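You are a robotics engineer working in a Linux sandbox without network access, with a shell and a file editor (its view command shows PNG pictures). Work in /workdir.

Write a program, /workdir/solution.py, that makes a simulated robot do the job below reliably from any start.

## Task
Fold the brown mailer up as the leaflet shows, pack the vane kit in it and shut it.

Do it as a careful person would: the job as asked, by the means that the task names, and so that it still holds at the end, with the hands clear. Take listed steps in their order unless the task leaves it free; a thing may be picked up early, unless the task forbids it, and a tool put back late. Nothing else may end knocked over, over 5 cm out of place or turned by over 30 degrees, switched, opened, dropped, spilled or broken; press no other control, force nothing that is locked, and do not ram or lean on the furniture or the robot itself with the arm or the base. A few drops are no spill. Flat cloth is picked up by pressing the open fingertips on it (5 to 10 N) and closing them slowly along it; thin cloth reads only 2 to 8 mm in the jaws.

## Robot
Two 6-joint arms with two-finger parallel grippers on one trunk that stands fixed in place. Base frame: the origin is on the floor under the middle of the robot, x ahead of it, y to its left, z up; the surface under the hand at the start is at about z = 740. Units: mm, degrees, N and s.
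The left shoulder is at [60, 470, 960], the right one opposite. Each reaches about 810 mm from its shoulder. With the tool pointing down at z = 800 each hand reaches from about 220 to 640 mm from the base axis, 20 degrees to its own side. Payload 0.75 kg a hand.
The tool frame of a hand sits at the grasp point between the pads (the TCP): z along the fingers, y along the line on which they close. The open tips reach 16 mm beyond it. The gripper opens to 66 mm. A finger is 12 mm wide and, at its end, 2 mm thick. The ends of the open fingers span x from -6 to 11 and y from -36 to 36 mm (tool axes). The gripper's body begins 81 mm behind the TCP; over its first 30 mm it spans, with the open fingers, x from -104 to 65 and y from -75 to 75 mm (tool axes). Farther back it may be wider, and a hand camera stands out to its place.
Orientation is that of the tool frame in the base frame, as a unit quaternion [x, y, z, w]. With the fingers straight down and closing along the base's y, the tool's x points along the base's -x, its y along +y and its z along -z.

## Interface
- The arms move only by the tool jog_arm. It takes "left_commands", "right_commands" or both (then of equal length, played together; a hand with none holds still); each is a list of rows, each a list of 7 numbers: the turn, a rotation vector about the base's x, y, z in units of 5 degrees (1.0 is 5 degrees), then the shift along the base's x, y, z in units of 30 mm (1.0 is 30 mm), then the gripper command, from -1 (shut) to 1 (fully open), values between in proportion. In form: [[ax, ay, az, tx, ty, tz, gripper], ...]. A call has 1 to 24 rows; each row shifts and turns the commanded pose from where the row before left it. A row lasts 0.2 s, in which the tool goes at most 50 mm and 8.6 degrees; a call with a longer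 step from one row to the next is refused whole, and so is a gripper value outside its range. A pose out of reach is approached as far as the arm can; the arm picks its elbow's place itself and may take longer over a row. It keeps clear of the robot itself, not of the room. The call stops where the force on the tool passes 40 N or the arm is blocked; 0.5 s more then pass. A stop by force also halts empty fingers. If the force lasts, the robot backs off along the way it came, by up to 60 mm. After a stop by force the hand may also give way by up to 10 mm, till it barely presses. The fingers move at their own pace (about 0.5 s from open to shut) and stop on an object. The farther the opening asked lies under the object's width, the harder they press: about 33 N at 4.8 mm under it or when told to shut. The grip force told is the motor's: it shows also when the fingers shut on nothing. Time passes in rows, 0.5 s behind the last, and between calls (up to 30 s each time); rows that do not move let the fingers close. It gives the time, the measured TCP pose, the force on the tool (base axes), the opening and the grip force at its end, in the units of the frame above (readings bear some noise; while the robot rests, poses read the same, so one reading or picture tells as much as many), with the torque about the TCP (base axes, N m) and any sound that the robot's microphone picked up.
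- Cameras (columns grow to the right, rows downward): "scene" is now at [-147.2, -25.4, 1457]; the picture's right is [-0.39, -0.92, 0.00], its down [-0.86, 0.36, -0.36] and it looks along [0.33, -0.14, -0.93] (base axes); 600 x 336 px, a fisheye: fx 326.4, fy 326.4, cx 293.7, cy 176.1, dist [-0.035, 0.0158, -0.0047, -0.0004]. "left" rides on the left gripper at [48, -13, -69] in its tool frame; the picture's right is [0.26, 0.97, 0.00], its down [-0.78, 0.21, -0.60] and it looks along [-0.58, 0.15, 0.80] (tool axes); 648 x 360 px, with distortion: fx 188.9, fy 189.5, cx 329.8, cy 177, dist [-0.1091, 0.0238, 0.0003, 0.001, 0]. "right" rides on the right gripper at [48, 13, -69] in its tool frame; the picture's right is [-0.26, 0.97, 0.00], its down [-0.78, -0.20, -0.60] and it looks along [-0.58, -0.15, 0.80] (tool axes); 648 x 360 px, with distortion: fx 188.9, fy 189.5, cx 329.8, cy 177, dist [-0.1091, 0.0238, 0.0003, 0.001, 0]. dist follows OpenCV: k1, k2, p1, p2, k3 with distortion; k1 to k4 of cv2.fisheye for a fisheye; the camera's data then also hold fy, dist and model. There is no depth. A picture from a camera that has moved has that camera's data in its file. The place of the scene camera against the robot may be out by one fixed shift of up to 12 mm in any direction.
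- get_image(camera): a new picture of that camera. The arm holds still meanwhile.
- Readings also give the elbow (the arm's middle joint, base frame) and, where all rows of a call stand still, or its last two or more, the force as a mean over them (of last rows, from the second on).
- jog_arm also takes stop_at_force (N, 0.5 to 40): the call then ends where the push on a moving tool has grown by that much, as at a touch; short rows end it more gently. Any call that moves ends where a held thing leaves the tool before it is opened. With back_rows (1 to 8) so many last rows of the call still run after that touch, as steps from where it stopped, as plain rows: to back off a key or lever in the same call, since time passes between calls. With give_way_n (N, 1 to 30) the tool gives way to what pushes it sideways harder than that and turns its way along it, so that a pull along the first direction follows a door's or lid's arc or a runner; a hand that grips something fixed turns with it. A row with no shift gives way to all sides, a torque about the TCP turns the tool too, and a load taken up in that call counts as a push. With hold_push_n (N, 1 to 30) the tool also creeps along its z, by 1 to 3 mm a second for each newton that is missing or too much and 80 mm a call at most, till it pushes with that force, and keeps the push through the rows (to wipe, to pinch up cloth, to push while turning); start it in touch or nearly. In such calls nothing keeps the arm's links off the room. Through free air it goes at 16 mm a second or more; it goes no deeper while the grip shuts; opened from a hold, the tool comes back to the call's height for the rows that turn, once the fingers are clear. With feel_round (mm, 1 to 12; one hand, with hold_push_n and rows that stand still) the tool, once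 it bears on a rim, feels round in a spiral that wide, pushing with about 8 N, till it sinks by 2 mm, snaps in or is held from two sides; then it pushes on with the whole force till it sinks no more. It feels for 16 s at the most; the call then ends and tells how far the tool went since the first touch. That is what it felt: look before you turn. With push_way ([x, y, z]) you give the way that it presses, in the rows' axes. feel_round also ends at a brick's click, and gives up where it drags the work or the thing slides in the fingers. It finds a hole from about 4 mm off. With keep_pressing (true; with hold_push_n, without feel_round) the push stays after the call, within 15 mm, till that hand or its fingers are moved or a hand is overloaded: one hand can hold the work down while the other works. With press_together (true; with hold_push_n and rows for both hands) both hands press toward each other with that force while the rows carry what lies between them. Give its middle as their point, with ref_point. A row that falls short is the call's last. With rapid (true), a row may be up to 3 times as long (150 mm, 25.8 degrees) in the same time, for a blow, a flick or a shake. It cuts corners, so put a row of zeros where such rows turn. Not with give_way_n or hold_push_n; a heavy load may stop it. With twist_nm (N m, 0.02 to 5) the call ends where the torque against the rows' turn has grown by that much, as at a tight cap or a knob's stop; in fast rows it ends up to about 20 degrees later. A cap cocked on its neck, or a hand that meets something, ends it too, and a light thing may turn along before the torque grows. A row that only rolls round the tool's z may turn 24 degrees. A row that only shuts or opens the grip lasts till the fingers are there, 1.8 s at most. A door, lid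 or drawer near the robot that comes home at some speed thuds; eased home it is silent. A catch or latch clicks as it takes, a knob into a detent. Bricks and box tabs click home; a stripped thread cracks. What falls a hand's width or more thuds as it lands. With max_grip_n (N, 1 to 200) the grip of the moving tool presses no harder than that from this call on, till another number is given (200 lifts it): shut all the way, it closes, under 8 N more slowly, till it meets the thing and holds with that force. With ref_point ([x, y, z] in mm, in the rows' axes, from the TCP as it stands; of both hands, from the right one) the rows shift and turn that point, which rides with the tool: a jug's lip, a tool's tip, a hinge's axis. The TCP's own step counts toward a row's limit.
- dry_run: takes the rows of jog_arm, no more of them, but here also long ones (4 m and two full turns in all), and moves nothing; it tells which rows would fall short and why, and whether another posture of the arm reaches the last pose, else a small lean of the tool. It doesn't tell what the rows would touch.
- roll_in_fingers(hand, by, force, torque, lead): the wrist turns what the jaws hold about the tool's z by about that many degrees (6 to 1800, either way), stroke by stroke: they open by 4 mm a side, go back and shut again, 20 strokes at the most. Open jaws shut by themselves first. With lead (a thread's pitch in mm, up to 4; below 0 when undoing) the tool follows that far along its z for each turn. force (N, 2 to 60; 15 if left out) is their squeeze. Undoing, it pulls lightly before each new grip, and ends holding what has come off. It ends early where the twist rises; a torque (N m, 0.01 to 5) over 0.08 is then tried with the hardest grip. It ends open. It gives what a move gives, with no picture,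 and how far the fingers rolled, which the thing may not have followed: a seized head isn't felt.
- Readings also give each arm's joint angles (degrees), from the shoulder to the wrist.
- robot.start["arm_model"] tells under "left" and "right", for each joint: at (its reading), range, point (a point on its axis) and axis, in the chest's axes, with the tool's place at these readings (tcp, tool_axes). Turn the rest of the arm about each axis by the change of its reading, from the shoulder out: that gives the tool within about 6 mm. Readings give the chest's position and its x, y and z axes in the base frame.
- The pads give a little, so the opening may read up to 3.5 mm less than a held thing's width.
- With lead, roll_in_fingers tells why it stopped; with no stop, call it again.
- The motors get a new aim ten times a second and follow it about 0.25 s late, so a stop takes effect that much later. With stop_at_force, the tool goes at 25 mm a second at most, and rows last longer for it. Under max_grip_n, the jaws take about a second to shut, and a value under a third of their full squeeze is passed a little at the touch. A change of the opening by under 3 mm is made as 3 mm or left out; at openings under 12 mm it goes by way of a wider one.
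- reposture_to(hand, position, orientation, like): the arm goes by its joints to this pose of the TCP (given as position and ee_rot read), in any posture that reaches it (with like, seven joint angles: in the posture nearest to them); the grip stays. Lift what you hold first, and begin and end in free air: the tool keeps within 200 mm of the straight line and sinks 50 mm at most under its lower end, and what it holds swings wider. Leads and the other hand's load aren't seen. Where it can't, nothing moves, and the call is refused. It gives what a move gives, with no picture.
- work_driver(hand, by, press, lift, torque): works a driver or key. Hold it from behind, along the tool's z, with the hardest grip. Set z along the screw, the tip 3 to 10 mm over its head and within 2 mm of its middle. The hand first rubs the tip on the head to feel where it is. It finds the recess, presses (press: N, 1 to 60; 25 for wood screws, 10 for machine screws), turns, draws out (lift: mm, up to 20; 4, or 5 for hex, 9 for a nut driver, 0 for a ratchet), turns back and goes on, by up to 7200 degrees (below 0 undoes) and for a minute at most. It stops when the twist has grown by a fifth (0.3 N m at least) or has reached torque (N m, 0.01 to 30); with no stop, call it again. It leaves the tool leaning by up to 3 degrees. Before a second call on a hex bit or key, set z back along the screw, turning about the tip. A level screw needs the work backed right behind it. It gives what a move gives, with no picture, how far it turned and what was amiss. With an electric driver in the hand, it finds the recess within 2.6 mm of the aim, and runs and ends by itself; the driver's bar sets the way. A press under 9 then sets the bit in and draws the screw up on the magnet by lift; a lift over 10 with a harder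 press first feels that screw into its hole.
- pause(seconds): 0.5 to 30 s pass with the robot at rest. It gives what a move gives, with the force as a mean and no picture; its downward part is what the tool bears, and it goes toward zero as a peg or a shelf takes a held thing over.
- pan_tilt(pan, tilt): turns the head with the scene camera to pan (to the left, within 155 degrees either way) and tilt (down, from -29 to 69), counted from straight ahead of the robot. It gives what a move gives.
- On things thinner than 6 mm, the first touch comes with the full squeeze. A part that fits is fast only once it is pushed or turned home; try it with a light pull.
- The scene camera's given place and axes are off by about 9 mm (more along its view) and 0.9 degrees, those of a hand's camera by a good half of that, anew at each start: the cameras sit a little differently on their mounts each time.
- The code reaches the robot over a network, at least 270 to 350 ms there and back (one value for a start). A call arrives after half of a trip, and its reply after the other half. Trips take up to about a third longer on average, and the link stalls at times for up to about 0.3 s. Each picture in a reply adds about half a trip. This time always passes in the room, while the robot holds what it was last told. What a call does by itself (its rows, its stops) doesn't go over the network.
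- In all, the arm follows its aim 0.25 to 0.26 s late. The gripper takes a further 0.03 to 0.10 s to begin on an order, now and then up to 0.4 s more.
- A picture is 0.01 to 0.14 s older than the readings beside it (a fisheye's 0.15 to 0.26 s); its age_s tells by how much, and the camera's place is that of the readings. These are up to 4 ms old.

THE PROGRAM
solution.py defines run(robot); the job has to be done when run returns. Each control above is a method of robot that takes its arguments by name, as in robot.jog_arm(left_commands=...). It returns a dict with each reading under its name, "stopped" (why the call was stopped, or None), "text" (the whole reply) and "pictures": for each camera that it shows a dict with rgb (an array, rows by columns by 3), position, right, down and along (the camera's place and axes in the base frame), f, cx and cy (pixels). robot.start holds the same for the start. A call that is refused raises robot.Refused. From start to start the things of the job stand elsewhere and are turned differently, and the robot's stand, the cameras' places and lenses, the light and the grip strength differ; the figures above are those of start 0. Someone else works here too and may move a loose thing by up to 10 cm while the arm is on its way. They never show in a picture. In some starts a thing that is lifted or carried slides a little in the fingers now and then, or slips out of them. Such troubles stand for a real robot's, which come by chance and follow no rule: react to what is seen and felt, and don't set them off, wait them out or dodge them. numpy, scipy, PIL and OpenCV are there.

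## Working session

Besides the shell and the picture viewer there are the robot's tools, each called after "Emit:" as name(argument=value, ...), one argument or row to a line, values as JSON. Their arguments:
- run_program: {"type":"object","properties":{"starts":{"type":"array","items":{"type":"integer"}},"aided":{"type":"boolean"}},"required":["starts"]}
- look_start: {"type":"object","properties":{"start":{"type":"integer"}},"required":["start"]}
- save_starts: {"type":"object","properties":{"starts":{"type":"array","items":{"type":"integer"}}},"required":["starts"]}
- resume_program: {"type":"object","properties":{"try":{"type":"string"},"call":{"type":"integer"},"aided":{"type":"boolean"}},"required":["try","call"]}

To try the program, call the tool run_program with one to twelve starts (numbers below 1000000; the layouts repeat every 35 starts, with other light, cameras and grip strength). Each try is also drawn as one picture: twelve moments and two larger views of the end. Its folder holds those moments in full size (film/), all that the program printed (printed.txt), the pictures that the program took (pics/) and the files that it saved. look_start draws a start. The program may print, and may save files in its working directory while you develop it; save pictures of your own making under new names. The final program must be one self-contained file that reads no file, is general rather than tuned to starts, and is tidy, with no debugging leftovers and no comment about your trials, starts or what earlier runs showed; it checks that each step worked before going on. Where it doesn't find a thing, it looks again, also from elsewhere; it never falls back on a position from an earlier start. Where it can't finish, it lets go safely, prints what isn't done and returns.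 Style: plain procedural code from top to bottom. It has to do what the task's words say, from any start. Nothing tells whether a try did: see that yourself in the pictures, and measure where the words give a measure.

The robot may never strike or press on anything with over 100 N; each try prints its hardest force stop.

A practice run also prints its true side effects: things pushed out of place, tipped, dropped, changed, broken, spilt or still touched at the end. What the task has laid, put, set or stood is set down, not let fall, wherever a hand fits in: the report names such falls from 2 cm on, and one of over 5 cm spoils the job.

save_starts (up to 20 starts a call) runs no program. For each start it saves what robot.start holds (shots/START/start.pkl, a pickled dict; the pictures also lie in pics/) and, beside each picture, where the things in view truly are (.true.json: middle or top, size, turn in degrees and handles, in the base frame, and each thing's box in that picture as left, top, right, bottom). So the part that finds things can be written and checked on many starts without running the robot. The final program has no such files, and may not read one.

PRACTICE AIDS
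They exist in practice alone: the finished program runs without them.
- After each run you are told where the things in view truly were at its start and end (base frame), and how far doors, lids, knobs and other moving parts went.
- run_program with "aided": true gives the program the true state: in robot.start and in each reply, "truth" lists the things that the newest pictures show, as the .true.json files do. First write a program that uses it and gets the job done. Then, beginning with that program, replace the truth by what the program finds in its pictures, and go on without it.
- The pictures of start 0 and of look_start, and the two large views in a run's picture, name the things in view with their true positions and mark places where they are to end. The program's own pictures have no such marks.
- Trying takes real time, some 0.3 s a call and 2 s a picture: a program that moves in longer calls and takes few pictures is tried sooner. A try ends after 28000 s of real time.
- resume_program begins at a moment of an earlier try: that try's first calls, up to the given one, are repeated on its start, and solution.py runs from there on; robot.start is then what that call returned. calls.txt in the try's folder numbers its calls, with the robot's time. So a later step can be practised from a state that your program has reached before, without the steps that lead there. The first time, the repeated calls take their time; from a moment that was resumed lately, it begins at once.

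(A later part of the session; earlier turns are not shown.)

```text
truly, parts that move: brown mailer right inner wall turns from 90 (shut) to 0 (open) degrees: 0 at the start, 0 to 110.8 on the way, 92.8 at the end; brown mailer right wall top turns from 90 (shut) to 0 (open) degrees: 0 at the start, 0 to 99 on the way, 86.4 at the end; brown mailer right back ear turns from 90 (shut) to 0 (open) degrees: 0 at the start, -33.9 to 172 on the way, 89.5 at the end; brown mailer right outer wall turns from 90 (shut) to 0 (open) degrees: -0 at the start, -0 to 90.5 on the way, 89.5 at the end; brown mailer right lid wing turns from 90 (shut) to 0 (open) degrees: 0 at the start, -11.5 to 172 on the way, 91.4 at the end; brown mailer right front ear turns from 90 (shut) to 0 (open) degrees: -0 at the start, -41.2 to 172 on the way, 89.4 at the end; brown mailer back wall turns from 90 (shut) to 0 (open) degrees: -0 at the start, -0.1 to 147.7 on the way, 91.2 at the end; brown mailer left front ear turns from 90 (shut) to 0 (open) degrees: -0 at the start, -38 to 172 on the way, 89.4 at the end
The mailer is folded, packed and shut.

start 144: the program ran to its end; ended at 942 s after 454 calls; force stops 0; side effects: none; picture: runs/091_start144/film.png
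truly, at the start (base frame, mm): brown mailer middle [290.0, 194.0, 741.0], turned -100.0 degrees; vane kit middle [450.0, -21.0, 753.0], turned 47.0 degrees; brown mailer inside top [294.0, 193.0, 743.0], turned -100.0 degrees; brown mailer left inner wall middle [319.0, 366.0, 741.0], turned to 0.0 degrees (shut 90.0, open 0.0); brown mailer left wall top middle [314.0, 337.0, 741.0], turned to 0.0 degrees (shut 90.0, open 0.0); brown mailer left outer wall middle [309.0, 307.0, 741.0], turned to -0.0 degrees (shut 90.0, open 0.0); brown mailer left back ear middle [384.0, 287.0, 741.0], turned to 0.0 degrees (shut 90.0, open 0.0); brown mailer right inner wall middle [261.0, 22.0, 741.0], turned to 0.0 degrees (shut 90.0, open 0.0); brown mailer right wall top middle [265.0, 51.0, 741.0], turned to 0.0 degrees (shut 90.0, open 0.0); brown mailer right outer wall middle [270.0, 81.0, 741.0], turned to -0.0 degrees (shut 90.0, open 0.0); brown mailer right back ear middle [348.0, 75.0, 741.0], turned to 0.0 degrees (shut 90.0, open 0.0); brown mailer left lid wing middle [461.0, 262.0, 741.0], turned to 0.0 degrees (shut 90.0, open 0.0); brown mailer left front ear middle [231.0, 313.0, 741.0], turned to -0.0 degrees (shut 90.0, open 0.0); brown mailer right front ear middle [195.0, 101.0, 741.0], turned to -0.0 degrees (shut 90.0, open 0.0); brown mailer right lid wing middle [429.0, 73.0, 741.0], turned to 0.0 degrees (shut 90.0, open 0.0); brown mailer back wall middle [368.0, 181.0, 741.0], turned to -0.0 degrees (shut 90.0, open 0.0)
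truly, at the end (base frame, mm): vane kit middle [385.0, -10.0, 756.0], turned 86.0 degrees; brown mailer left wall top middle [383.0, 79.0, 795.0], turned to 86.2 degrees (shut 90.0, open 0.0); brown mailer right wall top middle [384.0, -92.0, 795.0], turned to 87.7 degrees (shut 90.0, open 0.0); brown mailer left outer wall middle [383.0, 82.0, 768.0], turned to 89.5 degrees (shut 90.0, open 0.0); brown mailer right front ear middle [354.0, -92.0, 767.0], turned to 89.4 degrees (shut 90.0, open 0.0); brown mailer right outer wall middle [384.0, -95.0, 768.0], turned to 89.5 degrees (shut 90.0, open 0.0); brown mailer left inner wall middle [383.0, 75.0, 769.0], turned to 93.0 degrees (shut 90.0, open 0.0); brown mailer left lid wing middle [384.0, 70.0, 773.0], turned to 91.2 degrees (shut 90.0, open 0.0); brown mailer right inner wall middle [384.0, -88.0, 769.0], turned to 91.5 degrees (shut 90.0, open 0.0); brown mailer right lid wing middle [385.0, -83.0, 773.0], turned to 91.1 degrees (shut 90.0, open 0.0); brown mailer right back ear middle [413.0, -92.0, 766.0], turned to 89.5 degrees (shut 90.0, open 0.0); brown mailer lid middle [384.0, -7.0, 792.0], turned to 91.4 degrees (shut 90.0, open 0.0); brown mailer front wall middle [331.0, -7.0, 768.0], turned to 89.2 degrees (shut 90.0, open 0.0); brown mailer tuck flap middle [334.0, -7.0, 767.0], turned to 88.1 degrees (shut 90.0, open 0.0); brown mailer back wall middle [436.0, -6.0, 768.0], turned to 91.2 degrees (shut 90.0, open 0.0); leaflet middle [728.0, 204.0, 873.0], turned -85.0 degrees
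truly, parts that move: brown mailer left inner wall turns from 90 (shut) to 0 (open) degrees: 0 at the start, 0 to 109.2 on the way, 93 at the end; brown mailer left wall top turns from 90 (shut) to 0 (open) degrees: 0 at the start, -0.3 to 94.3 on the way, 86.2 at the end; brown mailer left outer wall turns from 90 (shut) to 0 (open) degrees: -0 at the start, -0.1 to 90.5 on the way, 89.5 at the end; brown mailer left back ear turns from 90 (shut) to 0 (open) degrees: 0 at the start, -24.5 to 172 on the way, 89.6 at the end; brown mailer right inner wall turns from 90 (shut) to 0 (open) degrees: 0 at the start, 0 to 100.3 on the way, 91.5 at the end; brown mailer right wall top turns from 90 (shut) to 0 (open) degrees: 0 at the start, 0 to 99.4 on the way, 87.7 at the end; brown mailer right outer wall turns from 90 (shut) to 0 (open) degrees: -0 at the start, -0 to 90.5 on the way, 89.5 at the end; brown mailer right back ear turns from 90 (shut) to 0 (open) degrees: 0 at the start, -23.7 to 172 on the way, 89.5 at the end
The mailer is folded, packed and shut.
```

View /workdir/runs/091_start137/film.png

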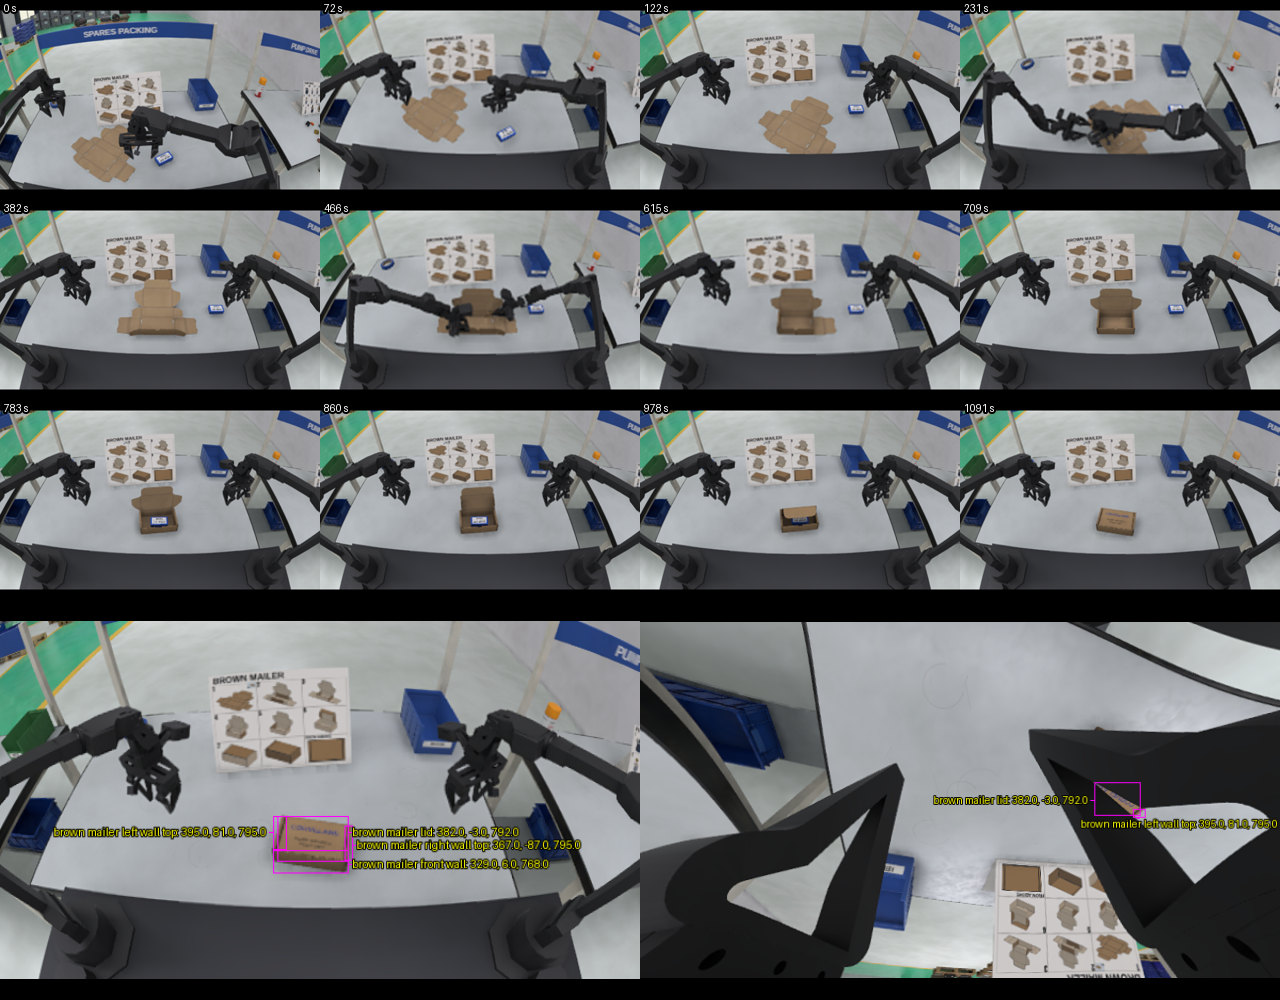

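View /workdir/runs/091_start133/film.png

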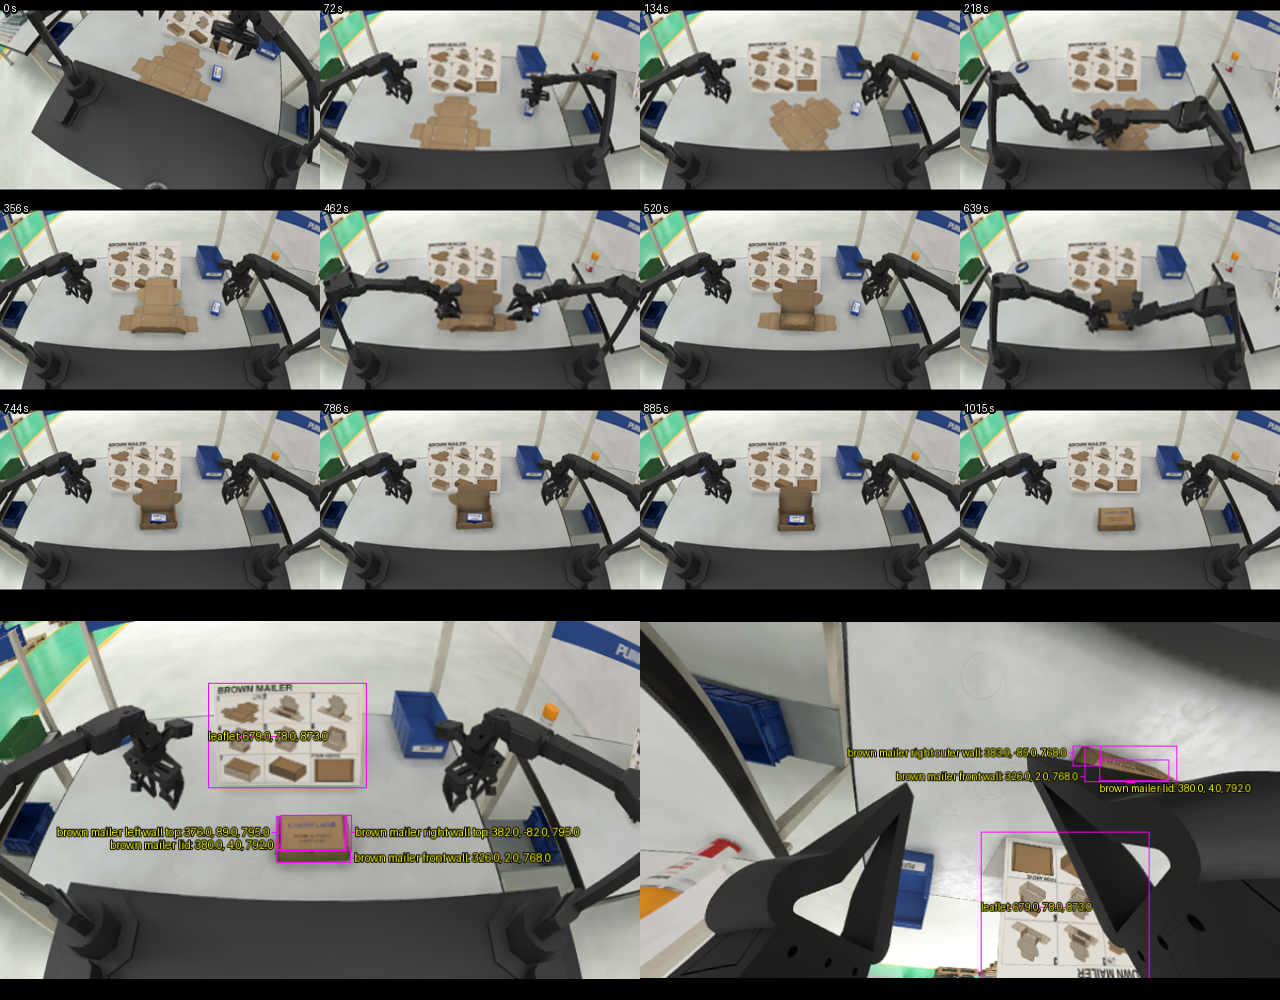

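```bash
cd /workdir && cmp solution.py final_v5.py && echo same; ls runs/091_start137; head -5 runs/091_start137/calls.txt | cut -c1-250; grep -n -i "limit\|40 N\|stopped\|thud\|left the\|slip" runs/091_start*/calls.txt | cut -c1-260 | head -30
```

```text
same
calls.txt
film
film.png
pics
printed.txt
solution.py
1 0.9 s reposture_to
2 2.0 s reposture_to
3 3.5 s jog_arm
4 6.7 s jog_arm
5 8.3 s pan_tilt
```

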